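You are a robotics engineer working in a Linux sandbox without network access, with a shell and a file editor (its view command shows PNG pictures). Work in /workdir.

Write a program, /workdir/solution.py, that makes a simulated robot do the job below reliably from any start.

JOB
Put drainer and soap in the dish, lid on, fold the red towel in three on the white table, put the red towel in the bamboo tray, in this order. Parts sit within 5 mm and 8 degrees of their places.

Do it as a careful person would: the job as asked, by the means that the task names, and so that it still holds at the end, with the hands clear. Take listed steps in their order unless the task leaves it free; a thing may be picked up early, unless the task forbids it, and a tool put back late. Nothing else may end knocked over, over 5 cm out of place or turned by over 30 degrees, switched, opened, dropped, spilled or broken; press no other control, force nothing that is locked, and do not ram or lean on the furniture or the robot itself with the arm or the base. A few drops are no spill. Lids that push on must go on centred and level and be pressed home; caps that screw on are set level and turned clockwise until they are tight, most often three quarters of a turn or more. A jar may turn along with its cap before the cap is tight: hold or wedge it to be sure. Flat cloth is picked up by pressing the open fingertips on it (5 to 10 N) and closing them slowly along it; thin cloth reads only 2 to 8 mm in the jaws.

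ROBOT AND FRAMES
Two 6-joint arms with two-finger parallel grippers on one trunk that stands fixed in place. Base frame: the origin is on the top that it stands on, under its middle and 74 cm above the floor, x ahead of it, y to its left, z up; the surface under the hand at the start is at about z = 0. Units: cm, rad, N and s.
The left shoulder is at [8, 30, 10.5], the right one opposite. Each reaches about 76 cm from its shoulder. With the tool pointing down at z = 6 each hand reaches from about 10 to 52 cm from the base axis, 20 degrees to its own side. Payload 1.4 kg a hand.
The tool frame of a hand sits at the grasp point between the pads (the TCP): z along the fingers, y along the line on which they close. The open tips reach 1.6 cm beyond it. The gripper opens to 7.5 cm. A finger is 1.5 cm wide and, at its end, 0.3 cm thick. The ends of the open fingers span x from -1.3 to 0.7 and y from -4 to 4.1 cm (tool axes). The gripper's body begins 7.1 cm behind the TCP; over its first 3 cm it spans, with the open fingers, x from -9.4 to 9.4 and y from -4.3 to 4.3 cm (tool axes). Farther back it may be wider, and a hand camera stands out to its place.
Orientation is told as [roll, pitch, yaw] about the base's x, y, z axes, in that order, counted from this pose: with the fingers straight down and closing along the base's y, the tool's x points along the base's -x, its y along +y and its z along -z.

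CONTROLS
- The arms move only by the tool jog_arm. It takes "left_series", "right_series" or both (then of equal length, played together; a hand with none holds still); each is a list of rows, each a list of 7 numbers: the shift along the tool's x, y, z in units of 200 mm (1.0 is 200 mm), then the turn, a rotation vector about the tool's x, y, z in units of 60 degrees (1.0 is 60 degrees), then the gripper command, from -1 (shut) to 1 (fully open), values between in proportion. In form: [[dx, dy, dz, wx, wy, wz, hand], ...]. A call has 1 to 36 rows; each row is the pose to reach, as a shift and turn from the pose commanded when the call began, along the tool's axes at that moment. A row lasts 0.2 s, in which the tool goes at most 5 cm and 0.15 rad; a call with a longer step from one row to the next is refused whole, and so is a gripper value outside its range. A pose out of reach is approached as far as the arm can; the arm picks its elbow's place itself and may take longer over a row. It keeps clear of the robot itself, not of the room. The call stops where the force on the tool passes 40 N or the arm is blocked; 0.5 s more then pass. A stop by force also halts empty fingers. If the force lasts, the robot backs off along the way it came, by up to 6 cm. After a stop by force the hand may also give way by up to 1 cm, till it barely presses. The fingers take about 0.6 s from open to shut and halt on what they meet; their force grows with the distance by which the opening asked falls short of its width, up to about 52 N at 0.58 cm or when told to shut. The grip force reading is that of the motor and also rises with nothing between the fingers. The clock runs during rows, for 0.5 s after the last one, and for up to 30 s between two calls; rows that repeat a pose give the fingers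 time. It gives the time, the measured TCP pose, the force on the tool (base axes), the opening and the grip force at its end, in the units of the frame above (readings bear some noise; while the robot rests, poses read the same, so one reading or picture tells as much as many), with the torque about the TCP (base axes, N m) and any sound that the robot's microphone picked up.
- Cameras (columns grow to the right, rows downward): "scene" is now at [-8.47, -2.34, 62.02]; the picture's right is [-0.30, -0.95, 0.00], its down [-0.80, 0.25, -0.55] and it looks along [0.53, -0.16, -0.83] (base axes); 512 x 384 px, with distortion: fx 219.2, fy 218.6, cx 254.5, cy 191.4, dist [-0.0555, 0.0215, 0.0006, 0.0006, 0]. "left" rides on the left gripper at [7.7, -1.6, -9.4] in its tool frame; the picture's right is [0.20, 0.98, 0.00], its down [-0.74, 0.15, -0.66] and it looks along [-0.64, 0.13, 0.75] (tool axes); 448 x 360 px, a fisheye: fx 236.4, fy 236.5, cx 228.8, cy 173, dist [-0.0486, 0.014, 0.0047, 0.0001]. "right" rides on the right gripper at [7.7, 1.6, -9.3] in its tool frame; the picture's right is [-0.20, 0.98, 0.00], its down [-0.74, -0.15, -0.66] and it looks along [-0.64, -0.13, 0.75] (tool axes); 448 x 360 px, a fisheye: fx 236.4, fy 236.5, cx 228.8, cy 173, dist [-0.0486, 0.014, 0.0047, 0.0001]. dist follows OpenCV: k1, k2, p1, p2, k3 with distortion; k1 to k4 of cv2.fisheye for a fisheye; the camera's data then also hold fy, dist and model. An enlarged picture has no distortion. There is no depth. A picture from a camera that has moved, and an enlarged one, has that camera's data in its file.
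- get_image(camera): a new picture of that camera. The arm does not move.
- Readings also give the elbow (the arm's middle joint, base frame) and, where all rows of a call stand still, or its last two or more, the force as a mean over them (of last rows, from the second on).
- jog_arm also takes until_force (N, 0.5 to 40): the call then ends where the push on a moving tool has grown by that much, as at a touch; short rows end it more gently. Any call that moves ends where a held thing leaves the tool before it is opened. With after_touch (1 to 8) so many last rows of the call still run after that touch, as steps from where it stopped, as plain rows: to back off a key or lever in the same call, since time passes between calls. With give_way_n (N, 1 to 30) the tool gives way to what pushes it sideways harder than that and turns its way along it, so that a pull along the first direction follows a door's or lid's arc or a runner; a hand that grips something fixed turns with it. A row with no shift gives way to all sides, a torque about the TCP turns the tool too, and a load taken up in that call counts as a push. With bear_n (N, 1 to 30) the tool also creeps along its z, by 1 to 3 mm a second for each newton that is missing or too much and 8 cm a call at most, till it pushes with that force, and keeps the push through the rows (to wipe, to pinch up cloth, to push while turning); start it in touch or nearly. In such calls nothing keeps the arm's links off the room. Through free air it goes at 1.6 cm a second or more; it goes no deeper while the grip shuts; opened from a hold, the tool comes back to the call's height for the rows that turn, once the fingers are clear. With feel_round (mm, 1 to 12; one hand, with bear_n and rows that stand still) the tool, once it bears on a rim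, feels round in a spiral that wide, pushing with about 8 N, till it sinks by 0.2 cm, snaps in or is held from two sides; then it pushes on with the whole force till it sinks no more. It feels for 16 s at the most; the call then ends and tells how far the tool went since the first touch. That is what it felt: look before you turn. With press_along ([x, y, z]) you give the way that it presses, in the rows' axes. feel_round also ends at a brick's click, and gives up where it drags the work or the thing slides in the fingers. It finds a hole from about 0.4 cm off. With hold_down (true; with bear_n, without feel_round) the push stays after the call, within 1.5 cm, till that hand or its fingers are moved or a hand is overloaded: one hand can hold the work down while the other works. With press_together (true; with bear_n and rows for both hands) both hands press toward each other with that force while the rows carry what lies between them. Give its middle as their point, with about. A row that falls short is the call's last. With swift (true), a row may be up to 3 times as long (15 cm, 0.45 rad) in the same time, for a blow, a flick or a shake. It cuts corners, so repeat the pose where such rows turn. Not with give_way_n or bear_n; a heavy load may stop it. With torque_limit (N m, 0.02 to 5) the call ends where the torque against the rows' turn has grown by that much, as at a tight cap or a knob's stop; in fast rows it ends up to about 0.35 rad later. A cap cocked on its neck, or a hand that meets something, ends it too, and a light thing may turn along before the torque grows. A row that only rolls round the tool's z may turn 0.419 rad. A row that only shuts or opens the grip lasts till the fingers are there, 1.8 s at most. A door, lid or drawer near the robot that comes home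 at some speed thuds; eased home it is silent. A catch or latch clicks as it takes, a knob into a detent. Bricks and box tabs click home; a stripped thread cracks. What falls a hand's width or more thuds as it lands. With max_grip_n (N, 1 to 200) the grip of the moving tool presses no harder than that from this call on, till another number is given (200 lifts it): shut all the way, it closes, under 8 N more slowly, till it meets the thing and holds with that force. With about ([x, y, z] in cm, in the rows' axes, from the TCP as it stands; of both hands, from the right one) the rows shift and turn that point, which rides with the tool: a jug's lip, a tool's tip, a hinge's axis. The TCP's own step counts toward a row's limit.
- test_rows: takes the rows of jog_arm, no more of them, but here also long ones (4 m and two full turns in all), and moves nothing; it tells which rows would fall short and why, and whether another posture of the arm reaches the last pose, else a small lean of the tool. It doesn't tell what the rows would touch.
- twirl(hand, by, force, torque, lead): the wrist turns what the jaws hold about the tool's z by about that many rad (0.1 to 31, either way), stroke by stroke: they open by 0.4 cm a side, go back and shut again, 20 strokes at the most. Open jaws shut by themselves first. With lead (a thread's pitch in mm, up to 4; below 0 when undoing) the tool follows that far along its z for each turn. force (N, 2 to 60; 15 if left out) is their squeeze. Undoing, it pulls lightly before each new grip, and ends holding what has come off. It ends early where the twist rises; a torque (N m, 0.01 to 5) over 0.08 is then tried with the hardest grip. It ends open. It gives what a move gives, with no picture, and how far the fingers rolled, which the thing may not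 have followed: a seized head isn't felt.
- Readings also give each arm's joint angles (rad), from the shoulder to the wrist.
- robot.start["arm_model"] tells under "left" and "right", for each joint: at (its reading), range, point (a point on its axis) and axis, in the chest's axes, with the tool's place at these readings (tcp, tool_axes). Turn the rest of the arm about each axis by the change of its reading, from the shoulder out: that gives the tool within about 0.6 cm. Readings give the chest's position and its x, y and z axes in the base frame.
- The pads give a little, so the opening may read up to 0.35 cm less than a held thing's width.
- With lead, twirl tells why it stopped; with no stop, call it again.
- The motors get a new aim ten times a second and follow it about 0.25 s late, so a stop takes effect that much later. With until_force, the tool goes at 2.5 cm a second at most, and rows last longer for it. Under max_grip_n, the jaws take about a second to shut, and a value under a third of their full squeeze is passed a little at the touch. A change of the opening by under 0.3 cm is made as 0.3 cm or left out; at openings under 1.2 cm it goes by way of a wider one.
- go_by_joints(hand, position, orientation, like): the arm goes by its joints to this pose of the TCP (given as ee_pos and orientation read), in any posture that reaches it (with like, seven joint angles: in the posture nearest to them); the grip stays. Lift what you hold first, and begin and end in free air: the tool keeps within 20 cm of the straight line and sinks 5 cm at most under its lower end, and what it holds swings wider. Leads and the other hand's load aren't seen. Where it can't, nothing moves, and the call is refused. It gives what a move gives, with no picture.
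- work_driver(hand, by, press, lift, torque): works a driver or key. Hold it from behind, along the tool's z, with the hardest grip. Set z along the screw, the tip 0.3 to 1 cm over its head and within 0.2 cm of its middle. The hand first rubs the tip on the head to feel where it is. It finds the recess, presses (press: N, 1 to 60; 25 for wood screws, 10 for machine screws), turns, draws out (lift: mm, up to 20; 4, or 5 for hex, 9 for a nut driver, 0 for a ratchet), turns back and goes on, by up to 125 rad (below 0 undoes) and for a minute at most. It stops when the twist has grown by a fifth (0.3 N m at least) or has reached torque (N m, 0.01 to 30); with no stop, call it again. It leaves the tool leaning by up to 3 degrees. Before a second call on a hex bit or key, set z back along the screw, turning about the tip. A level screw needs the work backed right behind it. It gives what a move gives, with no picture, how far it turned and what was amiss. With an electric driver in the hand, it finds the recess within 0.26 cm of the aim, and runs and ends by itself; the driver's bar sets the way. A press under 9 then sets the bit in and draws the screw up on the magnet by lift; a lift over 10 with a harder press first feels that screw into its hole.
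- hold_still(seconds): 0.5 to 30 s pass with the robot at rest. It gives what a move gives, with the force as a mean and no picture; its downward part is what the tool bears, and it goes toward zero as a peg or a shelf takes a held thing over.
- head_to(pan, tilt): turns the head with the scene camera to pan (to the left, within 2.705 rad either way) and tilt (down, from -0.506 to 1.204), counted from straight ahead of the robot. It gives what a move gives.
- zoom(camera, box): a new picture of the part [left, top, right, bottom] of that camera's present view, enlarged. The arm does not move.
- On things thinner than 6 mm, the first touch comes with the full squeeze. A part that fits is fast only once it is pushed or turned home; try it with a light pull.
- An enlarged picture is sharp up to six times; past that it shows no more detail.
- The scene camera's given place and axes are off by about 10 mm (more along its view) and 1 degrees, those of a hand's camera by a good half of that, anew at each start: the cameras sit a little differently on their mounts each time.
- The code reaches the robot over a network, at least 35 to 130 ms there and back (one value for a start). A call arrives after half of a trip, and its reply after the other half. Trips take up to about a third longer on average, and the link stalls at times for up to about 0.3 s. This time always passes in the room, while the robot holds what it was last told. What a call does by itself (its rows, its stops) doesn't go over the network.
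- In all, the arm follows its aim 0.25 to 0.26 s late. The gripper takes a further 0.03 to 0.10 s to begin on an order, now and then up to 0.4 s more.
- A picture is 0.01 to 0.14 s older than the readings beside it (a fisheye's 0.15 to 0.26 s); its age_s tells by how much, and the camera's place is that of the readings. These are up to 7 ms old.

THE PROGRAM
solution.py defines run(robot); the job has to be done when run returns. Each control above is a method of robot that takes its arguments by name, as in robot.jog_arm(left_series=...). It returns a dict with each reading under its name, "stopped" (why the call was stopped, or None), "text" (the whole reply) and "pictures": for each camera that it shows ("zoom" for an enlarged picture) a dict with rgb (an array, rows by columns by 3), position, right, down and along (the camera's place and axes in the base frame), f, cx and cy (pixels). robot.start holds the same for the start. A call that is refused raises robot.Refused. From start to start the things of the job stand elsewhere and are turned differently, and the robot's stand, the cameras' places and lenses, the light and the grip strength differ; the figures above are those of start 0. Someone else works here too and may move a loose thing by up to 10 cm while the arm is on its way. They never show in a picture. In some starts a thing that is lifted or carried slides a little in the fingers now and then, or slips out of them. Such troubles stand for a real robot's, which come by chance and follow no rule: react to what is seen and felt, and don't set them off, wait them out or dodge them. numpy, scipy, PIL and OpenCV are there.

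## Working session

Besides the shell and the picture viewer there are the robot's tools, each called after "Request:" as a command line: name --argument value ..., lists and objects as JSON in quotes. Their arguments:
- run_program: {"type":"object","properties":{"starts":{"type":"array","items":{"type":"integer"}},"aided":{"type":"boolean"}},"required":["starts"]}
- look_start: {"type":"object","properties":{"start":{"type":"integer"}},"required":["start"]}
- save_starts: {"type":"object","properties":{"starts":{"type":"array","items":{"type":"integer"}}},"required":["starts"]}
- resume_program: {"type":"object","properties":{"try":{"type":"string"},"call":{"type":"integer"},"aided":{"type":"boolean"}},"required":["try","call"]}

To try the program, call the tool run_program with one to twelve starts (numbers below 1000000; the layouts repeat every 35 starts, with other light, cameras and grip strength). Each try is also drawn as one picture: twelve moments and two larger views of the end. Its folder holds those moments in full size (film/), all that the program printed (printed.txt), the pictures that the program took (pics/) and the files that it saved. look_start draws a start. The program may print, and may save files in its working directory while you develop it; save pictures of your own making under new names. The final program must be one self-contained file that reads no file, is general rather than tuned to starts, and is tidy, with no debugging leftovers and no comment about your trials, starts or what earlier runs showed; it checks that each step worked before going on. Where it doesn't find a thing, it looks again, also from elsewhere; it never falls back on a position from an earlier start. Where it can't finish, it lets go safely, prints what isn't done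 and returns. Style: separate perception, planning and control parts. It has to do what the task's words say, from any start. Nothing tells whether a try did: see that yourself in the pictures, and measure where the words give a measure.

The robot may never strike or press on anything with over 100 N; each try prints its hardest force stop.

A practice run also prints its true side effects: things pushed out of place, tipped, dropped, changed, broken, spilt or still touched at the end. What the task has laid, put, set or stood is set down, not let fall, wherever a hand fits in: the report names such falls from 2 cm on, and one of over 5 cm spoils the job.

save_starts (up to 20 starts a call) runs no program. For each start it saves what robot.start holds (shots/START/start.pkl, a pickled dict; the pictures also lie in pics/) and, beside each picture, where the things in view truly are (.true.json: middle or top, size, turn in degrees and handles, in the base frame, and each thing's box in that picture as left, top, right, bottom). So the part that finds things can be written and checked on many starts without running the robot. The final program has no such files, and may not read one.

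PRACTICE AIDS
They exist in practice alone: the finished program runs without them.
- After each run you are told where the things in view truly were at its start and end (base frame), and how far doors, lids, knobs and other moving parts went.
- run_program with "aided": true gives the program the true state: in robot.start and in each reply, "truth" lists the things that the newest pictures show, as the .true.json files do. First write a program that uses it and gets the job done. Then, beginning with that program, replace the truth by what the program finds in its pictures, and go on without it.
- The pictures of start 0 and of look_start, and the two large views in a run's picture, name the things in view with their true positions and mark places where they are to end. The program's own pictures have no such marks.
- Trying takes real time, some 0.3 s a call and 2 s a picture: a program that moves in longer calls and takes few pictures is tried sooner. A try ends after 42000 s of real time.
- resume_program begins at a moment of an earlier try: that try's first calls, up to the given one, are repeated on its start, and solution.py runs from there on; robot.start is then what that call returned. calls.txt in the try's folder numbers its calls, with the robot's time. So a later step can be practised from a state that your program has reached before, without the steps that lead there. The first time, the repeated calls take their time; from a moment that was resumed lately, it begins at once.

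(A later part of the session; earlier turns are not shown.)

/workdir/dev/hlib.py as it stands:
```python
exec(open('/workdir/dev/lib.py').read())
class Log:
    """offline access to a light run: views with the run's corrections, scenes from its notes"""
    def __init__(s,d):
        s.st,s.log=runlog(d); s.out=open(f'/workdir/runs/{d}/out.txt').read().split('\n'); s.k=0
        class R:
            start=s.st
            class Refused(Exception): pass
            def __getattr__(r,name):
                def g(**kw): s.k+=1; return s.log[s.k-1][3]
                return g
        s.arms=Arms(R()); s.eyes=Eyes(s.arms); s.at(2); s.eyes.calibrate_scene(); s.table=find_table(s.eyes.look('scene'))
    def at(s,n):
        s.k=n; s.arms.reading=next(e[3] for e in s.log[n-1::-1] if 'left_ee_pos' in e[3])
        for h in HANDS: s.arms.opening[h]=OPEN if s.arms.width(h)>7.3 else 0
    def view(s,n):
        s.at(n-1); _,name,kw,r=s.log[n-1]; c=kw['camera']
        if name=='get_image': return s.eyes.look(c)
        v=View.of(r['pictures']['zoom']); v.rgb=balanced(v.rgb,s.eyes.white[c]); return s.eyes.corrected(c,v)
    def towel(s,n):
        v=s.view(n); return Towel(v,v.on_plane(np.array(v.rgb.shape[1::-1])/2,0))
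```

```bash
cd /workdir/dev; cat src/45_towel.py; cat exp/p5.py
```

```text
# ======================================================================================================================
# Perception: the towel
# ======================================================================================================================

CLOTH = 0.3
WIDTH, LENGTH = 30.0, 45.3


def cloth_map(view, grid, height):
    """For points of a level plane: 1 where the picture shows the towel, -1 where something bright, else 0."""
    red = colour_mask(view.rgb, "red")
    brightness = view.rgb.max(-1)
    limit = np.where(ndimage.maximum_filter(view.hidden | np.zeros_like(red), 41), 0.3, 0.15)
    unknown = ndimage.binary_dilation(~red & (brightness < limit * np.percentile(brightness, 90)), iterations=1)
    signs = np.where(red, 1.0, np.where(unknown, 0.0, -1.0)).astype(np.float32)
    points = at_height(grid, height)
    return sample(signs, view.project(points)) * view.sees(points).astype(np.float32)


def find_corner(view, guess, inward, height=CLOTH, reach=3.0):
    """The towel's corner near a guess: its tip, the heading that halves it and how well a wedge fits there (0 to 1)."""
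    radius = 3.2

    def best_wedge(centre, reach, step, middles, spreads):
        grid, offsets = square_grid(centre, reach + radius, step), square_grid((0, 0), radius, step)
        signs, out = cloth_map(view, grid, height), np.linalg.norm(offsets, axis=-1)
        fits = []
        for middle, spread in itertools.product(middles, spreads):
            beyond = np.abs(wrap(heading(offsets) - middle)) - spread
            band = (out < radius) & (out * np.sin(np.minimum(np.abs(beyond), np.pi / 2)) < 0.9)
            inside, outside = band & (beyond < 0), band & (beyond > 0)
            wedge = (inside / inside.sum() - outside / outside.sum()).astype(np.float32) / 2
            _, score, _, (column, row) = cv2.minMaxLoc(cv2.matchTemplate(signs, wedge, cv2.TM_CCORR))
            fits.append((grid[row + len(offsets) // 2, column + len(offsets) // 2], middle, score))
        return max(fits, key=lambda fit: fit[2])

    tip, middle, _ = best_wedge(guess, reach, 0.2, inward + np.radians(np.arange(-36, 37, 9)), np.radians([38, 45]))
    return best_wedge(tip, 0.6, 0.1, middle + np.radians([-6, -3, 0, 3, 6]), np.radians([36, 41, 45, 50]))


def distance_from(places, point):
    """How far a point is from the line between two places, or from one; without any, a towel's length."""
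    return distance(np.linspace(places[0], places[-1], 9), point).min() if places else LENGTH


@dataclass
class Corner:
    """A point of the towel's outline. `inward` halves its angle; `quality` is 1 for a flat, square corner.

    One that does not jut out is a point of an edge that stands in for a corner.
    """
    tip: np.ndarray
    inward: float
    quality: float = 1.0
    index: int = 0
    juts: bool = True


class Towel:
    """The lying towel as one picture shows it: its outline (anticlockwise, in even steps) and its corners."""

    STEP, GRAIN = 0.5, 0.25

    def __init__(self, view, near, height=CLOTH):
        grid = square_grid(near, 40, self.GRAIN)
        red = ndimage.binary_fill_holes(ndimage.binary_closing(cloth_map(view, grid, height) > 0, iterations=2))
        smooth = ndimage.binary_opening(red).astype(np.uint8)
        contours, _ = cv2.findContours(smooth, cv2.RETR_EXTERNAL, cv2.CHAIN_APPROX_NONE)
        contour = max(contours, key=cv2.contourArea, default=None)
        self.area = 0.0 if contour is None else cv2.contourArea(contour) * self.GRAIN ** 2
        if self.area < 60:
            raise Failed("the towel does not show")
        cells = ndimage.gaussian_filter1d(contour[::-1, 0].astype(float), 1.0, axis=0, mode="wrap")
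        length = np.append(0, np.cumsum(np.linalg.norm(np.diff(cells, axis=0), axis=1))) * self.GRAIN
        cells = np.stack([np.interp(np.arange(0, length[-1], self.STEP), length, column) for column in cells.T], 1)
        self.outline = grid[0, 0] + cells * self.GRAIN
        self.middle = grid[red].mean(0)
        inner = ndimage.binary_erosion(red, iterations=3)
        shade = np.log(sample(view.rgb[..., 0].copy(), view.project(at_height(grid, height))) + 0.03)
        slope = ndimage.gaussian_gradient_magnitude(shade, 1.0) / self.GRAIN
        self.inside, self.creases = grid[inner], np.clip(slope[inner] / 0.3, 0, 1)
        self.corners = self.find_corners()

    def creased(self, points, reach):
        """How creased the cloth is within reach of these points, from 0 to 1."""
        near = distance(self.inside[:, None], np.reshape(points, (-1, 2))).min(1) < reach
        return self.creases[near].mean() if near.any() else 1.0

    def stretch(self, first, last):
        """The part of the outline that leads from one index to another."""
        return self.outline[(first + np.arange((last - first) % len(self.outline) + 1)) % len(self.outline)]

    def find_corners(self, span=8):
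        ahead, behind = (unit(np.roll(self.outline, by, 0) - self.outline) for by in (-span, span))
        angle = (heading(behind) - heading(ahead)) % (2 * np.pi)
        corners = []
        for index in np.flatnonzero((angle == ndimage.minimum_filter1d(angle, 2 * span, mode="wrap")) & (angle < 2.5)):
            sides = self.stretch(index + 2, index + span), self.stretch(index - span, index - 2)[::-1]
            first, second = (heading(side[-1] - side[0]) for side in sides)
            spread, tip = (second - first) % (2 * np.pi), self.outline[index]
            flaws = [(spread - np.pi / 2) / 0.7, (angle[index] - spread) / 0.6, self.creased(tip, 4.5) / 0.6]
            corners.append(Corner(tip, heading(ahead[index]) + angle[index] / 2, np.exp(-np.dot(flaws, flaws)), index))
        return corners

    def side_end(self, corner, way):
        """The other end of the straight side that leads from a corner anticlockwise (way 1) or clockwise (-1)."""
        points = self.outline[(corner.index + way * np.arange(1, len(self.outline) // 2)) % len(self.outline)]
        offsets = points - corner.tip
        count = np.append(np.tril(np.abs(normal(unit(offsets)) @ offsets.T)).max(1) > 1.8, True).argmax()
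        ends = [other for other in self.corners if distance(points[count // 2:count], other.tip).min() < 0.1]
        last = max(count - 5, 0)
        on_edge = Corner(points[last], heading(offsets[last]) + way * 0.75 * np.pi, quality=0.0, juts=False)
        return max(ends, key=lambda end: distance(end.tip, corner.tip), default=on_edge)

    def straight_sides(self, dropped):
        """Both ends of the straight sides of flat corners that may be part of a short edge, the likeliest first.

        A corner that lies far from where the towel was let go hung by a long edge, one that lies near by a short one.
        """
        rated = []
        for corner, way in itertools.product([corner for corner in self.corners if corner.quality > 0.75], (1, -1)):
            end = self.side_end(corner, way)
            length, away = distance(corner.tip, end.tip), distance_from(dropped, corner.tip)
            if 11 < length < WIDTH + 3:
                lengthwise = abs(away - distance_from(dropped, end.tip)) / length
                score = 3 * corner.quality + end.quality + length / WIDTH + 2 * (lengthwise - 0.4) * np.sign(13 - away)
                rated.append((score, *(corner, end)[::way]))
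        return [pair for _, *pair in sorted(rated, key=lambda entry: -entry[0])]

    def likely_edges(self, corners):
        """Pairs of these corners that may be the two ends of a short edge, the likeliest first."""
        rated = []
        for first, second in itertools.permutations(corners, 2):
            edge, apart = self.stretch(first.index, second.index), distance(first.tip, second.tip)
            if 13 < apart < WIDTH + 3 and len(edge) < len(self.outline) / 2:
                score = first.quality + second.quality + max(first.quality, second.quality) + 2 * apart / WIDTH
                score -= 2 * self.creased(edge[::4], 3.0) + max(len(edge) * self.STEP - WIDTH - 3, 0) / 6
                rated.append((score, first, second))
        return [pair for _, *pair in sorted(rated, key=lambda entry: -entry[0])]

    def open_edges(self):
        """The short edges that lie straight and flat with both their corners."""
        edges = []
        for first, second in self.likely_edges(self.corners):
            along = unit(second.tip - first.tip)
            bow = np.abs((self.stretch(first.index, second.index) - first.tip) @ normal(along)).max()
            skews = wrap(np.array([first.inward, second.inward]) - heading(along) - np.radians([45, 135]))
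            square = np.abs(skews).max() < 0.35 and min(first.quality, second.quality) > 0.6
            if square and bow < 3.0 and distance(first.tip, second.tip) > WIDTH - 2.6:
                edges.append((first, second))
        return edges

    def box(self):
        """The least rectangle round the towel: its middle, the heading of its length, its length and its width."""
        middle, size, degrees = cv2.minAreaRect(self.outline.astype(np.float32))
        return np.array(middle), np.radians(degrees) + (size[0] < size[1]) * np.pi / 2, max(size), min(size)

    def is_stack(self, leeway=1.0):
        _, _, length, width = self.box()
        flaws = (length - WIDTH - 1) / 3.5, (width - LENGTH / 3 - 2) / 3.5, (1 - self.area / (length * width)) / 0.17
        return np.abs(flaws).max() < leeway

    def outside(self, tray):
        """The share of the towel that lies outside the tray."""
        local = placed(at_height(self.inside, 0.0), inverted(tray))[:, :2]
        return np.any(np.abs(local) > TRAY.half, 1).mean()


def seen_twice(near, near_eye, far, far_eye, highest):
    """Where a point is that a near and a far camera place differently on the table, since it stands up from there."""
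    near_slope, far_slope = ((place - eye[:2]) / eye[2] for place, eye in ((near, near_eye), (far, far_eye)))
    apart = near_slope - far_slope
    return near - near_slope * np.clip((near - far) @ apart / (apart @ apart + 0.16), 0, highest)


def cloth_profile(view, start, toward, distances):
    """At distances along a strip of the table, how much of it shows the towel: from -1 (none) to 1 (all)."""
    points = at_site(np.append(start, toward), *np.meshgrid(distances, np.arange(-2, 2.1, 0.25)))
    signs = cloth_map(view, points, 0.5)
    return signs.sum(0) / (np.abs(signs).sum(0) + 1)


def clear_of_ends(view, point, inward):
    """The nearest point along the folded towel's edge that is not close to one of its ends."""
    along, shifts = inward + np.pi / 2, np.arange(-7, 7.1, 0.25)
    bare = cloth_profile(view, point + 5 * direction(inward), along, shifts) < -0.3
    cost = ndimage.uniform_filter1d(bare * 1.0, 25) + 0.03 * np.abs(shifts) + (np.abs(shifts) > 4)
    return point + shifts[cost.argmin()] * direction(along)


def find_edge(view, guess, inward):
    """The point of the towel's edge near a guess, and how clearly it shows (0 to 1)."""
    depths = np.arange(-4, 4.01, 0.1)
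    rise = np.convolve(cloth_profile(view, guess, inward, depths), np.repeat([0.05, -0.05], 10), "valid")
    return guess + (depths[10 + rise.argmax()] - 0.05) * direction(inward), rise.max()


def left_lying(view, edge):
    """Whether a layer still lies at a point of the folded towel's edge from which the fingers have gathered it."""
    return cloth_profile(view, edge.tip, edge.inward, np.arange(0.3, 1.6, 0.1)).mean() > -0.2


def lower_edge(view, site, reach):
    """The site of the edge that trails on the table under the hanging towel, or None if it does not lie straight."""
    found = [find_corner(view, at_site(site, 0, side * WIDTH / 2), site[2] - side * np.pi / 4, reach=reach)
             for side in SIDE.values()]
    (left, _, left_score), (right, _, right_score) = found
    note('lower edge', site, site_between(left, right), distance(left, right), left_score, right_score)
    straight = min(left_score, right_score) > 0.78 and abs(distance(left, right) - WIDTH + 0.5) < 2.2
    return site_between(left, right) if straight else None
def keep_hands(*a): pass
def keep_scene(*a): pass
def keep_fit(*a): pass
@guarded
def run(robot):
    J = Job(robot); J.place.begin(); J.assemble_dish(); F = Folding(J.place, Sliding(J.place)); r = np.random.default_rng(start_number())
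    towel = F.look(); slide = plan_clearing(F.scene)
    if slide: F.sliding.slide(*slide); towel = F.look()
    edges = towel.likely_edges(towel.corners)[1:] if start_number() % 2 else []
    move = first_found(itertools.chain(plan_spreads(edges, F.scene), plan_tugs(towel.corners, F.scene)))
    try: F.spread(move)
    except Failed as e: note('failed', e); F.let_go()
    setbacks = 0
    for k in range(14):
        try:
            towel = F.look()
            if F.stowed(towel): return note('STOWED after', k)
            if k >= 8 and F.folded is None and not towel.open_edges(): return note('GAVE UP')
            F.advance(towel, setbacks); setbacks = 0
        except Failed as e: note('failed', e); F.let_go(); setbacks += 1
```

```bash
cd /workdir/dev; cat src/54_plan_towel.py
```

```text
# ======================================================================================================================
# Planning: handling the towel
# ======================================================================================================================
# The hands work abreast along the heading of a site. A stroke is a list of legs, each played without a stop, and a leg
# is a list of marks (ahead, height) for the fingertips.

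@dataclass(frozen=True)
class Nip:
    """A way of pinching an edge of the cloth, `inset` from its corner, which may stand up by as much as `rise`.

    The outer finger leans down and lands `beyond` the edge; the hand moves inward by `slide`, presses and shuts. The
    jaws then read at least `thickness`.
    """
    opening: float = 4.8
    beyond: float = 1.0
    lean: float = 0.09
    inset: float = 0.0
    rise: float = 0.0
    slide: float = 0.0
    press: float = 10.0
    thickness: float = 0.15

    @property
    def depth(self):
        return self.opening / 2 - self.beyond

    @property
    def height(self):
        return self.opening / 2 * np.sin(self.lean)


AT_CORNER = Nip(beyond=1.1, inset=2.0, rise=4.0)
AT_EDGE = Nip(inset=1.6)
AT_STACK = Nip(opening=7.0, beyond=1.3, lean=0.2, slide=2.5, press=5.0, thickness=0.75)
SPREAD_HALF, FOLD_HALF = WIDTH / 2 - AT_CORNER.inset + 1.1, WIDTH / 2 - AT_EDGE.inset - 0.2
CARRY_HALF = -11.5
LIFTED, CLOTH_HOVER = 4.0, 6.5

SPREAD = [[(-6, 38)], [(3, 47.5)], [(-2, 42.5), (-13, 36.5), (-26, 23), (-23, 5)]]
TOUCH_DOWN = [[(-2, 46.5)], [(1.5, 43), (9.5, 38.5), (15, 36)]]
FIRST_LAYER = [[(14.5, 30.2)]]
ZIGZAG = [[(10.5, 28.5), (-3.4, 14.65)], [(2.3, 13.85), (6.55, 12.0), (9.8, 8.8), (12.05, 3.1)]]
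FOLD = TOUCH_DOWN + FIRST_LAYER + ZIGZAG
LAY_IN = [[(-7, 20)], [(-7, 13), (-2.5, 9), (2, 5.6), (3.5, 4)]]
TUG = [[(-8, 38)], [(4, 51)], [(-1, 45), (-26, 15), (-27, 5)]]
SPREAD_ENDS = [SPREAD[1][0], *SPREAD[2][-2:]]

FLIPS, TILTS = np.array([-np.pi / 2, np.pi / 2]), np.arange(-0.7, 0.71, 0.1)
SITES = every(range(10, 62, 2), range(-30, 42, 2), np.radians(range(-70, 71, 10)))
RANKS = [0, 3, 10, 30, 60]  # which of the sites, sorted by cost, are worked out in full
SWINGS = every(np.arange(-2.04, 2.1, 0.12), np.arange(-0.9, 0.91, 0.15), np.arange(-0.8, 0.81, 0.2))
SWUNG = turn_about(2, SWINGS[:, 2]) @ turn_about(0, SWINGS[:, 1]) @ turn_about(1, SWINGS[:, 0])
FEW_SWINGS = np.all(np.abs(wrap(SWINGS, np.array([0.36, 0.3, 0.4]))) < 0.01, 1) & (np.abs(SWINGS[:, 1:]).max(1) < 0.7)
# The cost of swinging the tool about the held edge, about the line of travel and about the vertical.
LOOSE, HANGING = np.array([0.01, 0.1, 0.1]), np.array([0.01, 0.6, 0.3])
LANDING, REACHING = np.array([3.0, 5.0, 5.0]), np.array([0.6, 5.0, 5.0])


@dataclass
class Pinch:
    """Where a hand takes the cloth, and the tool's orientation: as it is there, and as it is to be in a site's axes."""
    corner: Corner
    spot: np.ndarray
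    outward: float
    rot: np.ndarray
    grip: np.ndarray
    nip: Nip
    cost: float


@dataclass
class Hold:
    """Cloth in the hands: each tool's orientation in a site's axes, and how far to the site's left the left hand is.

    The rest tells how freely the tools may swing on the way and at its end, and how far they may twist the held edge.
    """
    grips: dict
    half: float
    hanging: np.ndarray
    landing: np.ndarray
    most_twist: float = np.inf

    def turned_round(self):
        """The same hold, told for a site that heads the other way."""
        grips = {hand: turn_about(2, np.pi) @ grip for hand, grip in self.grips.items()}
        return replace(self, grips=grips, half=-self.half)


def rigid_things(scene, without=(), kind=Obstacles):
    return kind(replace(scene, cloth=np.zeros((0, 3))), without)


def pinch_costs(hand, spots, outward, nip, obstacles):
    """For places and the headings of the outer finger: the tool's possible orientations, and how awkward each is."""
    flips, tilts = every(FLIPS, TILTS).T
    rots = (turn_about(2, outward) @ turn_about(1, nip.lean))[..., None, :, :] @ tool_axes(flips, tilts)
    tcps = tcp_for(at_height(spots, nip.height)[..., None, :], rots)
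    gaps = obstacles.clearance(hand, (tcps, rots), nip.opening)
    if nip.slide:
        slid = tcps + at_height(-nip.slide * direction(outward), 0.0)[..., None, :]
        gaps = np.minimum(gaps, obstacles.clearance(hand, (slid, rots), nip.opening, room=0.03))
    allowed = (gaps > 0.8) & (pose_room(hand, tcps + 2.5 * UP, rots) > 0.03)
    cost = 0.5 * np.abs(tilts) + 2 * tilts ** 2 + 0.25 * hinge(4 - gaps) + 0.6 * hinge(2.5 - gaps)
    cost += 3 * hinge(0.25 - pose_room(hand, tcps, rots))
    for farther in (1.0, 2.2):
        cost += 0.3 * falls_short(hand, (tcps, rots), farther, 2.0)
    return rots, np.where(allowed, cost, np.inf)


def strain(hand, sites, marks, half, grips, stiffness):
    """For each site, how far the tool has to swing from its grip to get to these marks."""
    rots = turn_about(2, sites[:, 2])[:, None] @ SWUNG[FEW_SWINGS] @ grips[..., None, :, :]
    total = 0.0
    for ahead, height in marks:
        tips = at_height(at_site(sites, ahead, SIDE[hand] * half), height)
        room = pose_room(hand, tcp_for(tips[:, None], rots), rots)
        total += (SWINGS[FEW_SWINGS] ** 2 @ stiffness + 2 * hinge(0.25 - room) + 20 * (room < 0.08)).min(1)
        total += sum(0.15 * hinge(19 - distance(tips, arm_base(either))) for either in HANDS)
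    return total


def steer(hand, start, tips, yaws, hold, obstacles, others):
    """Poses along a path of the fingertips that keep the arm in reach and clear, and that turn smoothly; or None."""
    layers, last, total = [], inverse(hand, *start)[None], np.zeros(1)
    last_turn = Rotation.from_matrix(start[1]).as_quat()[None]
    stiffness, allowed = [hold.hanging] * (len(tips) - 1) + [hold.landing], np.hypot(*SWINGS[:, 1:].T) < hold.most_twist
    for tip, yaw, weights, other in zip(tips, yaws, stiffness, others):
        options, cost = turn_about(2, yaw) @ SWUNG[allowed] @ hold.grips[hand], SWINGS[allowed] ** 2 @ weights
        joints = inverse(hand, tcp_for(tip, options), options)
        keep = np.flatnonzero(joint_room(joints) > 0.08)
        keep = keep[np.argsort(cost[keep])[:500]]
        centres, radii = spheres = arm_spheres(hand, joints[keep])
        gaps = [own_gap(spheres) - 1.5, sphere_gap(spheres, other) - 2.5, (centres[:, 9:-6, 2] - radii[9:-6]).min(-1),
                obstacles.gap(centres[:, 9:-6], radii[9:-6])]
        cost[keep] += 0.04 * hinge(3 - gaps[-1])
        keep = keep[np.min(gaps, 0) > 1.0]
        if not len(keep):
            return None
        turn = Rotation.from_matrix(options[keep]).as_quat()
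        through = total + (2 * np.arccos(np.clip(np.abs(turn @ last_turn.T), 0, 1))) ** 2
        through[np.abs(joints[keep, None] - last).max(-1) > 1.3] = np.inf
        total, last, last_turn = through.min(1) + cost[keep], joints[keep], turn
        layers.append((options[keep], through.argmin(1)))
    pick, chosen = total.argmin(), []
    for options, came_from in reversed(layers):
        chosen.append(options[pick])
        pick = came_from[pick]
    return [(tcp_for(tip, rot), rot) for tip, rot in zip(tips, reversed(chosen))] if np.isfinite(total.min()) else None


def plan_stroke(hold, poses, yaw, site, stroke, obstacles):
    """For each leg of a stroke, the paths of the hands, which start at these poses and with this heading; or None."""
    tips = np.array([tip_of(poses[hand]) for hand in hold.grips])
    last = np.array([*tips.mean(0)[:2], yaw, np.sign(hold.half) * distance(tips[0], tips[-1]) / 2, tips[:, 2].max()])
    legs = []
    for marks in stroke:
        stations = [last] + [np.array([*at_site(site, ahead, 0), site[2], hold.half, z]) for ahead, z in marks]
        change = stations[1] - last
        if change[4] > 12:
            stations.insert(1, last + change * [0.3, 0.3, 0.4, 0.4, max(0.42, 13 / change[4])])
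        steps = np.linalg.norm(np.diff(stations, axis=0) * [1, 1, 14, 1, 1], axis=1)
        legs.append(resample(stations, (steps / 4).astype(int) + 1))
        last = stations[-1]
    stations, paths = np.concatenate(legs), {}
    for hand in hold.grips:
        other = other_hand(hand)
        if other in paths:
            others = [arm_spheres(other, inverse(other, *pose)) for pose in paths[other]]
        else:
            joints = OUT_OF_THE_WAY if other in hold.grips else inverse(other, *poses[other])
            others = [arm_spheres(other, joints)] * len(stations)
        tips = at_height(at_site(stations, 0, SIDE[hand] * stations[:, 3]), stations[:, 4])
        paths[hand] = steer(hand, poses[hand], tips, stations[:, 2], hold, obstacles, others)
        if paths[hand] is None:
            return None
    ends = np.cumsum([0] + [len(leg) for leg in legs])
    return [{hand: path[first:last] for hand, path in paths.items()} for first, last in zip(ends, ends[1:])]


def floor_room(scene, sites, near, far, only=None):
    """For each site, the free table round a towel that lies from `near` to `far`; or only its gap to one thing."""
    ahead, across = every(np.linspace(near, far, 4), np.linspace(-WIDTH / 2, WIDTH / 2, 6)).T
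    points = at_site(sites[:, None], ahead, across)
    obstacles = rigid_things(scene, [shape for shape in scene.poses if only and shape is not only])
    room = obstacles.gap(at_height(points, -20.0), np.zeros(len(ahead)))
    return room if only else np.minimum(room, np.minimum(body_gap(points), table_margin(scene.table, points)).min(-1))


def reach_guess(sites, marks):
    """A quick measure of how far sites are out of both arms' easy reach."""
    reaches = np.array([distance(at_site(sites, ahead, SIDE[hand] * FOLD_HALF), arm_base(hand))
                        for hand in HANDS for ahead in marks])
    return 0.1 * hinge(reaches - 48).max(0) + hinge(reaches - 60).max(0) + 0.3 * hinge(19 - reaches).max(0)


def spread_sites(scene):
    """Sites for spreading the towel with its far edge there, the best first."""
    cost = reach_guess(SITES, (0, -24)) + 0.3 * SITES[:, 2] ** 2 + (distance(SITES, (48, 0)) / 30) ** 2
    sites, cost = SITES[cost < 4], cost[cost < 4]
    room = floor_room(scene, sites, -12, 3)
    cost += 0.2 * hinge(3 - room) + 0.6 * hinge(1 - room) + 0.1 * hinge(-floor_room(scene, sites, -30, -12))
    room = floor_room(scene, sites, -32, -12, DISH)
    cost += 0.3 * hinge(1.5 - room) + hinge(-1 - room) + 0.15 * hinge(1 - floor_room(scene, sites, 3, 8, DISH))
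    sites, cost = sites[np.argsort(cost)[:250]], np.sort(cost)[:250]
    for hand in HANDS:
        for ahead in (-3, 0, 3):
            spots = at_site(sites, ahead - AT_EDGE.depth, SIDE[hand] * FOLD_HALF)
            cost += np.minimum(pinch_costs(hand, spots, sites[:, 2], AT_EDGE, rigid_things(scene))[1].min(-1), 5) / 3
        cost += strain(hand, sites, SPREAD_ENDS, SPREAD_HALF, tool_axes(0.0), LOOSE)
    note('spread site', sites[cost.argmin()], cost.min())
    return sites[np.argsort(cost)]


def fold_sites(scene, grips, near):
    """Sites for folding the towel with its lowest edge there, the best first."""
    cost = reach_guess(SITES, (13, -3)) + 0.3 * SITES[:, 2] ** 2 + (distance(SITES, near) / 30) ** 2
    cost += 5 * hinge(np.abs(wrap(SITES[:, 2] - heading(SITES[:, :2] + (8, 0)))) - 1.0)
    sites, cost = SITES[cost < 4], cost[cost < 4]
    room = floor_room(scene, sites, -2, 18)
    cost += 0.25 * hinge(3 - room) + hinge(1 - room) + 0.2 * hinge(-floor_room(scene, sites, -6, -2))
    sites, cost = sites[np.argsort(cost)[:1800:3]], np.sort(cost)[:1800:3]
    cost += np.minimum(cost_after_fold(scene, sites, 1.5), 12) / 2
    sites, cost = sites[np.argsort(cost)[:250]], np.sort(cost)[:250]
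    for hand, grip in grips.items():
        cost += strain(hand, sites, [TOUCH_DOWN[0][0], (17, 35), (-5, 13)], FOLD_HALF, grip, HANGING)
        cost += strain(hand, sites, [(10, 2.6), (14, 2.6)], FOLD_HALF, grip, LANDING) / 2
    note('fold site', sites[cost.argmin()], cost.min())
    return sites[np.argsort(cost)]


def hover_pose(hand, pinch, height):
    joints = reaching(hand, (tcp_for(at_height(pinch.spot, height), pinch.rot), pinch.rot), 0.5)
    if joints is None:
        raise Failed(f"the {hand} hand cannot reach the towel")
    return forward(hand, joints)


def slid_under(hand, pinch, touching):
    """The pose in which the outer finger, which touches the table, has slid inward."""
    goal = hover_pose(hand, replace(pinch, spot=pinch.spot - pinch.nip.slide * direction(pinch.outward)), 0.0)
    now, then = (fingertips(pose, pinch.nip.opening)[:, 2].min() for pose in (touching, goal))
    return raised(goal, now - then)


def withdrawal(hand, pose, yaw, onward, obstacles):
    """A hand's way out of the cloth.

    It goes onward while the fingers open, the lower one keeping its height, then back and up, as steeply as it takes to
    keep clear of things.
    """
    def way_back(rise):
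        return [within_reach(hand, (position + step + by * unit(rise * UP - rot[:, 2]), rot)) for by in (2.4, 4.8, 7)]

    def room(way):
        return np.minimum(obstacles.clearance(hand, map(np.array, zip(*way)), 0.0, room=0.0), 2.0).sum()

    position, rot = pose
    step = onward * rot[:, 1] * np.sign(rot[:2, 1] @ direction(yaw))
    step[2] = hinge(-step[2])
    opening = [within_reach(hand, (position + share * step, rot)) for share in (0.1, 0.45, 0.8, 1, 1, 1)]
    return opening + max(map(way_back, (0.3, 0.8, 2.0, 20.0)), key=room)


def ranked_pinches(hand, corner, side, nip, obstacles, askew=np.zeros(1), later=lambda grips: 0.0):
    """Ways to take an edge at its left (side 1) or right (-1) end, seen from within, or between (0); the best first.

    The fingers may be turned toward the corner by the angles `askew`; `later` tells the cost of going on with a grip.
    """
    outward = corner.inward + np.pi - side * np.pi / 4
    spot = at_site(np.append(corner.tip, outward), -nip.depth, -side * nip.inset)
    rots, costs = pinch_costs(hand, spot, outward + side * askew, nip, obstacles)
    grips = turn_about(2, np.pi * (side == -SIDE[hand])) @ turn_about(1, -nip.lean) @ turn_about(2, -outward) @ rots
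    rots, grips, costs = rots.reshape(-1, 3, 3), grips.reshape(-1, 3, 3), (costs + 1.5 * askew[:, None] ** 2).ravel()
    costs += later(grips)
    return [Pinch(corner, spot, outward, rots[k], grips[k], nip, costs[k])
            for k in np.argsort(costs)[:70] if np.isfinite(costs[k])]


def best_pair(lefts, rights):
    """The best pinches of both hands with which the arms keep clear of each other, or None."""
    if not lefts or not rights:
        return None
    left, right = (arm_spheres(hand, [inverse(hand, *hover_pose(hand, pinch, 2.0)) for pinch in pinches], OPEN)
                   for hand, pinches in zip(HANDS, (lefts, rights)))
    gaps = sphere_gap((left[0][:, None], left[1]), right)
    costs = np.add.outer(*([pinch.cost for pinch in pinches] for pinches in (lefts, rights))) + 0.8 * hinge(4.5 - gaps)
    first, second = np.unravel_index(np.where(gaps > 2.5, costs, np.inf).argmin(), gaps.shape)
    return dict(left=lefts[first], right=rights[second]) if gaps.max() > 2.5 else None


@dataclass
class Move:
    """The hands, abreast of heading `yaw`, take the towel by these pinches and lay it down at a site by a stroke."""
    pinches: dict
    yaw: float
    hold: Hold
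    site: np.ndarray
    stroke: list


def first_workable(scene, pinches, yaw, hold, sites, stroke):
    """Yields the move to the first of these sites that the arms can get to, if there is one."""
    poses = {hand: hover_pose(hand, pinches[hand], LIFTED) if hand in pinches else forward(hand, PARKED)
             for hand in HANDS}
    for site in sites:
        if plan_stroke(hold, poses, yaw, site, stroke, rigid_things(scene)):
            yield Move(pinches, yaw, hold, site, stroke)
            return


def grips_of(pinches):
    return {hand: pinch.grip for hand, pinch in pinches.items()}


def corner_pinches(hand, corner, side, site, obstacles):
    """Ways to take a corner from which the hand can go on to spread the towel at this site."""
    def later(grips):
        return strain(hand, site[None], SPREAD_ENDS, SPREAD_HALF, grips, LOOSE)

    return ranked_pinches(hand, corner, side, AT_CORNER, obstacles, np.radians([-15, 0, 15, 30, 45]), later)


def abreast(pinches):
    return site_between(*(pinches[hand].spot for hand in HANDS))[2]


def plan_spreads(edges, scene, slack=np.inf):
    """Yields moves that lift the towel by both ends of one of these edges and lay it down with its other end flat.

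    Each hand draws the edge out by `slack` at the most.
    """
    def awkwardness(pair):
        return sum(pinch.cost for pinch in pair.values()) + 2 * abs(abreast(pair) - sites[0, 2] - 0.2)

    sites, obstacles = spread_sites(scene)[RANKS], rigid_things(scene, kind=OpenTrayObstacles)
    for first, second in edges[:3]:
        pairs = [best_pair(*(corner_pinches(hand, *end, sites[0], obstacles) for hand, end in zip(HANDS, ends)))
                 for ends in itertools.permutations([(first, -1), (second, 1)])]
        for pinches in sorted(filter(None, pairs), key=awkwardness):
            half = min(distance(*(pinch.spot for pinch in pinches.values())) / 2 + slack, SPREAD_HALF)
            hold = Hold(grips_of(pinches), half, LOOSE, LOOSE)
            yield from first_workable(scene, pinches, abreast(pinches), hold, sites, SPREAD)


def plan_tugs(corners, scene):
    """Yields moves that lift the towel by one of these corners and draw it out, so that it comes to lie anew."""
    sites, obstacles = spread_sites(scene)[RANKS[::2]], rigid_things(scene, kind=OpenTrayObstacles)
    options = [(hand, pinch) for corner in corners for hand in HANDS for side in (-1, 1)
               for pinch in corner_pinches(hand, corner, side, sites[0], obstacles)[:1]]
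    for hand, pinch in sorted(options, key=lambda option: option[1].cost - 3 * option[1].corner.quality)[:4]:
        hold = Hold({hand: pinch.grip}, 0.0, LOOSE, LOOSE)
        yield from first_workable(scene, {hand: pinch}, sites[0, 2], hold, sites, TUG)


def plan_folds(towel, scene):
    """Yields moves that lift the towel by a short edge that lies open and lay it down in three layers."""
    for right, left in towel.open_edges():
        edge = site_between(left.tip, right.tip)
        corners = replace(left, inward=edge[2] - 0.75 * np.pi), replace(right, inward=edge[2] + 0.75 * np.pi)
        options = [ranked_pinches(hand, corner, SIDE[hand], AT_EDGE, rigid_things(scene))
                   for hand, corner in zip(HANDS, corners)]
        pinches = abs(edge[2]) < 1.5 and best_pair(*options)
        if pinches:
            hold = Hold(grips_of(pinches), FOLD_HALF, HANGING, LANDING)
            sites = fold_sites(scene, hold.grips, at_site(edge, -22, 0))[RANKS]
            yield from first_workable(scene, pinches, edge[2], hold, sites, FOLD)
```

```bash
cd /workdir/dev; cat t77.py t80.py t52.py sum.sh mk.sh final.py; ls ../runs/042_start420 | head -50; diff -r src_041 src
```

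```text
exec(open('hlib.py').read())
import ast
d=sys.argv[1]
class L2(Log):
    def __init__(s,d):
        s.st,s.log=runlog(d); s.out=open(f'/workdir/runs/{d}/out.txt').read().split('\n'); s.k=0
        class R:
            start=s.st
            class Refused(Exception): pass
            def __getattr__(r,name):
                def g(**kw): s.k+=1; return s.log[s.k-1][3]
                return g
        s.arms=Arms(R()); s.eyes=Eyes(s.arms); n=next(e[0] for e in s.log if e[1]=='head_to'); s.at(n); s.eyes.calibrate_scene(); s.eyes.look('scene')
L=L2(d); ims=[]
for l in L.out:
    if ' towel [' in l:
        n=int(l.split()[0]); v=L.view(n); ims.append(label(cv2.imread(f'/workdir/runs/{d}/{n:03d}_towel.jpg'),n))
    if ' pinch ' in l:
        dots(ims[-1],v.project(at_height(ast.literal_eval(l.split()[4]),0.5)),(0,255,0) if 'left' in l else (255,255,0),6)
show(ims[:20],5,380)
exec(open('hlib.py').read())
import ast
class L2(Log):
    def __init__(s,d):
        s.st,s.log=runlog(d); s.out=open(f'/workdir/runs/{d}/out.txt').read().split('\n'); s.k=0
        class R:
            start=s.st
            class Refused(Exception): pass
            def __getattr__(r,name):
                def g(**kw): s.k+=1; return s.log[s.k-1][3]
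                return g
        s.arms=Arms(R()); s.eyes=Eyes(s.arms); n=next(e[0] for e in s.log if e[1]=='head_to'); s.at(n); s.eyes.calibrate_scene(); s.eyes.look('scene')
    def dropped(s,n):
        for e in s.log[n-1::-1]:
            if e[1]=='jog_arm':
                hs=[h for h in HANDS if 0.15<e[3][h+'_width']<0.75 or (0.15<e[3][h+'_width']<1.3 and e[3][h+'_ee_pos'][2]>4)]
                if hs: return [tip_of(rpose(e[3],h)) for h in hs]
        return []
if __name__=='__main__':
  ims=[]
  for d in sys.argv[1:]:
    L=L2(d)
    for l in L.out:
      if ' towel [' in l and 'True' not in l:
        n=int(l.split()[0]); v=L.view(n); T=Towel(v,v.on_plane(np.array(v.rgb.shape[1::-1])/2,0)); D=L.dropped(n); S=T.straight_sides(D)
        if not any(c.quality>0.7 for c in T.corners): continue
        im=u8(v)
        for c in T.corners:
            p=v.project(at_height(c.tip-1.5*direction(c.inward),0.3)).astype(int); cv2.putText(im,'%d'%(c.quality*100),(int(p[0])-8,int(p[1])+4),0,0.6,(255,0,0),2)
        for k,e in enumerate(S[:2]): cv2.polylines(im,[v.project(at_height([c.tip for c in e],0.3)).astype(np.int32)],False,[(0,255,0),(0,255,255)][k],3-k,cv2.LINE_AA)
        if D: dots(im,v.project(at_height(np.array(D),0.3)),(255,255,255),6)
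        ims.append(label(im,f'{n} '+' '.join('%.0f/%.0f'%(distance(a.tip,b.tip),max(distance_from(D,a.tip),distance_from(D,b.tip))) for a,b in S[:2])))
  show(ims[:24],6,310)
exec(open('/workdir/dev/lib.py').read())
ims=[]
for d in sorted(glob.glob(f'/workdir/runs/{sys.argv[1]}_start*')):
    fs=sorted(glob.glob(d+'/*_towel.jpg'))
    for f in (fs[-3],fs[-1]): ims.append(label(cv2.imread(f),d.split('start')[-1]))
show(ims,6,300)
#!/bin/bash
# sum.sh RUN PATTERN [N]
for d in $(ls -d /workdir/runs/$1_start* | sort -t t -k 3 -n); do echo "== ${d##*start} $(tail -1 $d/out.txt | cut -d' ' -f1,2)"; grep -E "$2" $d/out.txt | cut -c1-${W:-170} | head -${3:-12}; done
#!/bin/bash
cd /workdir; cat dev/src/*.py dev/spy.py $(for x in "$@"; do echo dev/exp/$x.py; done) > solution.py && python3 -m py_compile solution.py
import glob,re,subprocess
text=''.join(open(f).read() for f in sorted(glob.glob('/workdir/dev/src/*.py')))
lines=[l for l in text.split('\n') if not re.match(r'\s*(note|keep_fit|keep_towel|keep_hands|keep_scene)\(',l)]
for k,l in enumerate(lines):
    if l.strip()=='except Failed as reason:' and 'reason' not in lines[k+1]: lines[k]=l.replace(' as reason','')
text=re.sub(r'\n{4,}','\n\n\n','\n'.join(lines))
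open('/workdir/solution.py','w').write(text); subprocess.run('python3 -m py_compile /workdir/solution.py',shell=True)
print(len(text.split('\n')),'lines;',sum(len(l)>120 for l in text.split('\n')),'over 120')
102_towel.jpg
118_towel.jpg
134_towel.jpg
154_towel.jpg
173_towel.jpg
189_towel.jpg
208_towel.jpg
224_towel.jpg
231_towel.jpg
238_towel.jpg
calls.txt
film
film.png
log.pkl
out.txt
pics
printed.txt
solution.py
diff -r src_041/45_towel.py src/45_towel.py
42a43,47
> def distance_from(places, point):
>     """How far a point is from the line between two places, or from one; without any, a towel's length."""
>     return distance(np.linspace(places[0], places[-1], 9), point).min() if places else LENGTH
> 
> 
45c50,53
<     """A point of the towel's outline that juts out. `inward` halves it; `quality` is 1 for a flat, square corner."""
---
>     """A point of the towel's outline. `inward` halves its angle; `quality` is 1 for a flat, square corner.
> 
>     One that does not jut out is a point of an edge that stands in for a corner.
>     """
49a58
>     juts: bool = True
98,101c107,130
<     def corners_clear_of(self, places):
<         """The corners that lie well away from the line between two places, or from one."""
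<         line = np.linspace(places[0], places[-1], 9) if places else []
<         return [corner for corner in self.corners if all(distance(corner.tip, point) > 12 for point in line)]
---
>     def side_end(self, corner, way):
>         """The other end of the straight side that leads from a corner anticlockwise (way 1) or clockwise (-1)."""
>         points = self.outline[(corner.index + way * np.arange(1, len(self.outline) // 2)) % len(self.outline)]
>         offsets = points - corner.tip
>         count = np.append(np.tril(np.abs(normal(unit(offsets)) @ offsets.T)).max(1) > 1.8, True).argmax()
>         ends = [other for other in self.corners if distance(points[count // 2:count], other.tip).min() < 0.1]
>         last = max(count - 5, 0)
>         on_edge = Corner(points[last], heading(offsets[last]) + way * 0.75 * np.pi, quality=0.0, juts=False)
>         return max(ends, key=lambda end: distance(end.tip, corner.tip), default=on_edge)
> 
>     def straight_sides(self, dropped):
>         """Both ends of the straight sides of flat corners that may be part of a short edge, the likeliest first.
> 
>         A corner that lies far from where the towel was let go hung by a long edge, one that lies near by a short one.
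>         """
>         rated = []
>         for corner, way in itertools.product([corner for corner in self.corners if corner.quality > 0.75], (1, -1)):
>             end = self.side_end(corner, way)
>             length, away = distance(corner.tip, end.tip), distance_from(dropped, corner.tip)
>             if 11 < length < WIDTH + 3:
>                 lengthwise = abs(away - distance_from(dropped, end.tip)) / length
>                 score = 3 * corner.quality + end.quality + length / WIDTH + 2 * (lengthwise - 0.4) * np.sign(13 - away)
>                 rated.append((score, *(corner, end)[::way]))
>         return [pair for _, *pair in sorted(rated, key=lambda entry: -entry[0])]
156,163c185,197
< def find_edge(view, edge, reach=3.0):
<     """A point of the folded towel's edge near this one and clear of its ends, and how clearly it shows (0 to 1)."""
<     along, shifts = edge.inward + np.pi / 2, np.arange(-7, 7.1, 0.25)
<     bare = cloth_profile(view, edge.tip + (reach + 2) * direction(edge.inward), along, shifts) < -0.3
<     cost = ndimage.uniform_filter1d(bare * 1.0, 25) + 0.03 * np.abs(shifts) + (np.abs(shifts) > reach + 1)
<     start, depths = edge.tip + shifts[cost.argmin()] * direction(along), np.arange(-reach - 1, reach + 1.01, 0.1)
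<     rise = np.convolve(cloth_profile(view, start, edge.inward, depths), np.repeat([0.05, -0.05], 10), "valid")
<     return start + (depths[10 + rise.argmax()] - 0.05) * direction(edge.inward), rise.max()
---
> def clear_of_ends(view, point, inward):
>     """The nearest point along the folded towel's edge that is not close to one of its ends."""
>     along, shifts = inward + np.pi / 2, np.arange(-7, 7.1, 0.25)
>     bare = cloth_profile(view, point + 5 * direction(inward), along, shifts) < -0.3
>     cost = ndimage.uniform_filter1d(bare * 1.0, 25) + 0.03 * np.abs(shifts) + (np.abs(shifts) > 4)
>     return point + shifts[cost.argmin()] * direction(along)
> 
> 
> def find_edge(view, guess, inward):
>     """The point of the towel's edge near a guess, and how clearly it shows (0 to 1)."""
>     depths = np.arange(-4, 4.01, 0.1)
>     rise = np.convolve(cloth_profile(view, guess, inward, depths), np.repeat([0.05, -0.05], 10), "valid")
>     return guess + (depths[10 + rise.argmax()] - 0.05) * direction(inward), rise.max()
diff -r src_041/54_plan_towel.py src/54_plan_towel.py
36c36
< AT_STACK = Nip(opening=7.0, beyond=1.3, lean=0.2, slide=2.2, press=5.0, thickness=0.75)
---
> AT_STACK = Nip(opening=7.0, beyond=1.3, lean=0.2, slide=2.5, press=5.0, thickness=0.75)
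43,44c43,44
< FIRST_LAYER = [[(14.2, 30.5)]]
< ZIGZAG = [[(10.2, 28.8), (-3.9, 14.8)], [(1.8, 14.0), (6.1, 12.1), (9.4, 8.9), (11.7, 3.1)]]
---
> FIRST_LAYER = [[(14.5, 30.2)]]
> ZIGZAG = [[(10.5, 28.5), (-3.4, 14.65)], [(2.3, 13.85), (6.55, 12.0), (9.8, 8.8), (12.05, 3.1)]]
101,104c101,105
<     allowed = gaps > 0.8
<     for step in (2.5 * UP, at_height(-nip.slide * direction(outward), 0.0)[..., None, :]):
<         allowed &= pose_room(hand, tcps + step, rots) > 0.03
<     cost = 0.5 * np.abs(tilts) + 2 * tilts ** 2 + 0.5 * hinge(2.5 - gaps)
---
>     if nip.slide:
>         slid = tcps + at_height(-nip.slide * direction(outward), 0.0)[..., None, :]
>         gaps = np.minimum(gaps, obstacles.clearance(hand, (slid, rots), nip.opening, room=0.03))
>     allowed = (gaps > 0.8) & (pose_room(hand, tcps + 2.5 * UP, rots) > 0.03)
>     cost = 0.5 * np.abs(tilts) + 2 * tilts ** 2 + 0.25 * hinge(4 - gaps) + 0.6 * hinge(2.5 - gaps)
328,329c329,333
< def plan_spreads(edges, scene):
<     """Yields moves that lift the towel by both ends of one of these edges and lay it down with its other end flat."""
---
> def plan_spreads(edges, scene, slack=np.inf):
>     """Yields moves that lift the towel by both ends of one of these edges and lay it down with its other end flat.
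> 
>     Each hand draws the edge out by `slack` at the most.
>     """
338c342,343
<             hold = Hold(grips_of(pinches), SPREAD_HALF, LOOSE, LOOSE)
---
>             half = min(distance(*(pinch.spot for pinch in pinches.values())) / 2 + slack, SPREAD_HALF)
>             hold = Hold(grips_of(pinches), half, LOOSE, LOOSE)
diff -r src_041/56_plan_tray.py src/56_plan_tray.py
156c156,157
<     spots = {hand: Corner(at_site(stack, stack[3] / 2, SIDE[hand] * half), stack[2] + np.pi) for hand in HANDS}
---
>     spots = {hand: Corner(at_site(stack, stack[3] / 2, SIDE[hand] * half), stack[2] + np.pi, juts=False)
>              for hand in HANDS}
diff -r src_041/62_job_towel.py src/62_job_towel.py
112c112
<         loose = towel.corners_clear_of(self.dropped)
---
>         loose = [corner for corner in towel.corners if distance_from(self.dropped, corner.tip) > 12]
113a114,115
>         if self.dropped:
>             yield from plan_spreads(towel.straight_sides(self.dropped), self.scene, slack=2.0)
209,211c211,215
<         view = self.eyes.look(hand)
<         if pinch.nip is AT_STACK:
<             tip, score = find_edge(view, pinch.corner)
---
>         view, corner, inward = self.eyes.look(hand), pinch.corner, pinch.outward + np.pi
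>         if corner.juts:
>             tip, _, score = find_corner(view, corner.tip, corner.inward, reach=3.0 + pinch.nip.rise / 3)
>             note('flat', hand, tip - corner.tip)
>             tip = seen_twice(tip, view.position, corner.tip, self.head, pinch.nip.rise)
213,216c217,219
<             tip, _, score = find_corner(view, pinch.corner.tip, pinch.corner.inward, reach=3.0 + pinch.nip.rise / 3)
<             note('flat', hand, tip - pinch.corner.tip)
<             tip = seen_twice(tip, view.position, pinch.corner.tip, self.head, pinch.nip.rise)
<         note('aimed', hand, tip - pinch.corner.tip, score)
---
>             guess = clear_of_ends(view, corner.tip, inward) if pinch.nip is AT_STACK else corner.tip
>             tip, score = find_edge(view, guess, inward)
>         note('aimed', hand, tip - corner.tip, score)
220c223
<         if score < (0.45 if pinch.nip is AT_STACK else 0.75):
---
>         if score < (0.75 if corner.juts else 0.45):
222c225
<         return replace(pinch, corner=replace(pinch.corner, tip=tip), spot=pinch.spot + tip - pinch.corner.tip)
---
>         return replace(pinch, corner=replace(corner, tip=tip), spot=pinch.spot + tip - corner.tip)
```

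```bash
cd /workdir/dev; python3 t52.py 042; cp t.png t2.png; python3 t77.py 042_start420; bash sum.sh 042 'failed|GAVE|STOWED'
```

```text
== 420 238 398s/1371
225 383s/1343 failed the right arm finds no free way
232 395s/1364 failed the right arm finds no free way
238 398s/1371 GAVE UP
== 421 263 421s/1427
263 421s/1427 STOWED after 7
== 422 307 519s/1796
307 519s/1796 STOWED after 9
== 423 383 582s/1905
22 18s/42 failed carrying the drainer was cut short
270 371s/1210 failed the towel is not where it was seen
383 582s/1905 STOWED after 10
== 426 335 592s/1748
44 37s/78 failed the soap is not where it should be
137 160s/387 failed the towel is not where it was seen
205 327s/914 failed the towel is not where it was seen
335 592s/1748 STOWED after 11
== 427 279 489s/1673
279 489s/1673 GAVE UP
== 430 278 471s/1776
278 471s/1776 GAVE UP
== 433 267 450s/1521
141 156s/428 failed the right arm finds no free way
148 166s/446 failed the right arm finds no free way
267 450s/1521 GAVE UP
== 440 277 462s/1626
16 13s/32 failed the drainer is not where it should be
166 210s/671 failed the fingers get no hold of the towel
179 233s/718 failed the towel is not where it was seen
277 462s/1626 GAVE UP
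== 445 336 558s/1911
155 179s/524 failed the towel is not where it was seen
336 558s/1911 STOWED after 10
== 446 240 377s/1249
240 377s/1249 STOWED after 6
== 449 289 506s/1805
132 136s/426 failed the towel has slipped or caught
289 506s/1805 GAVE UP
```

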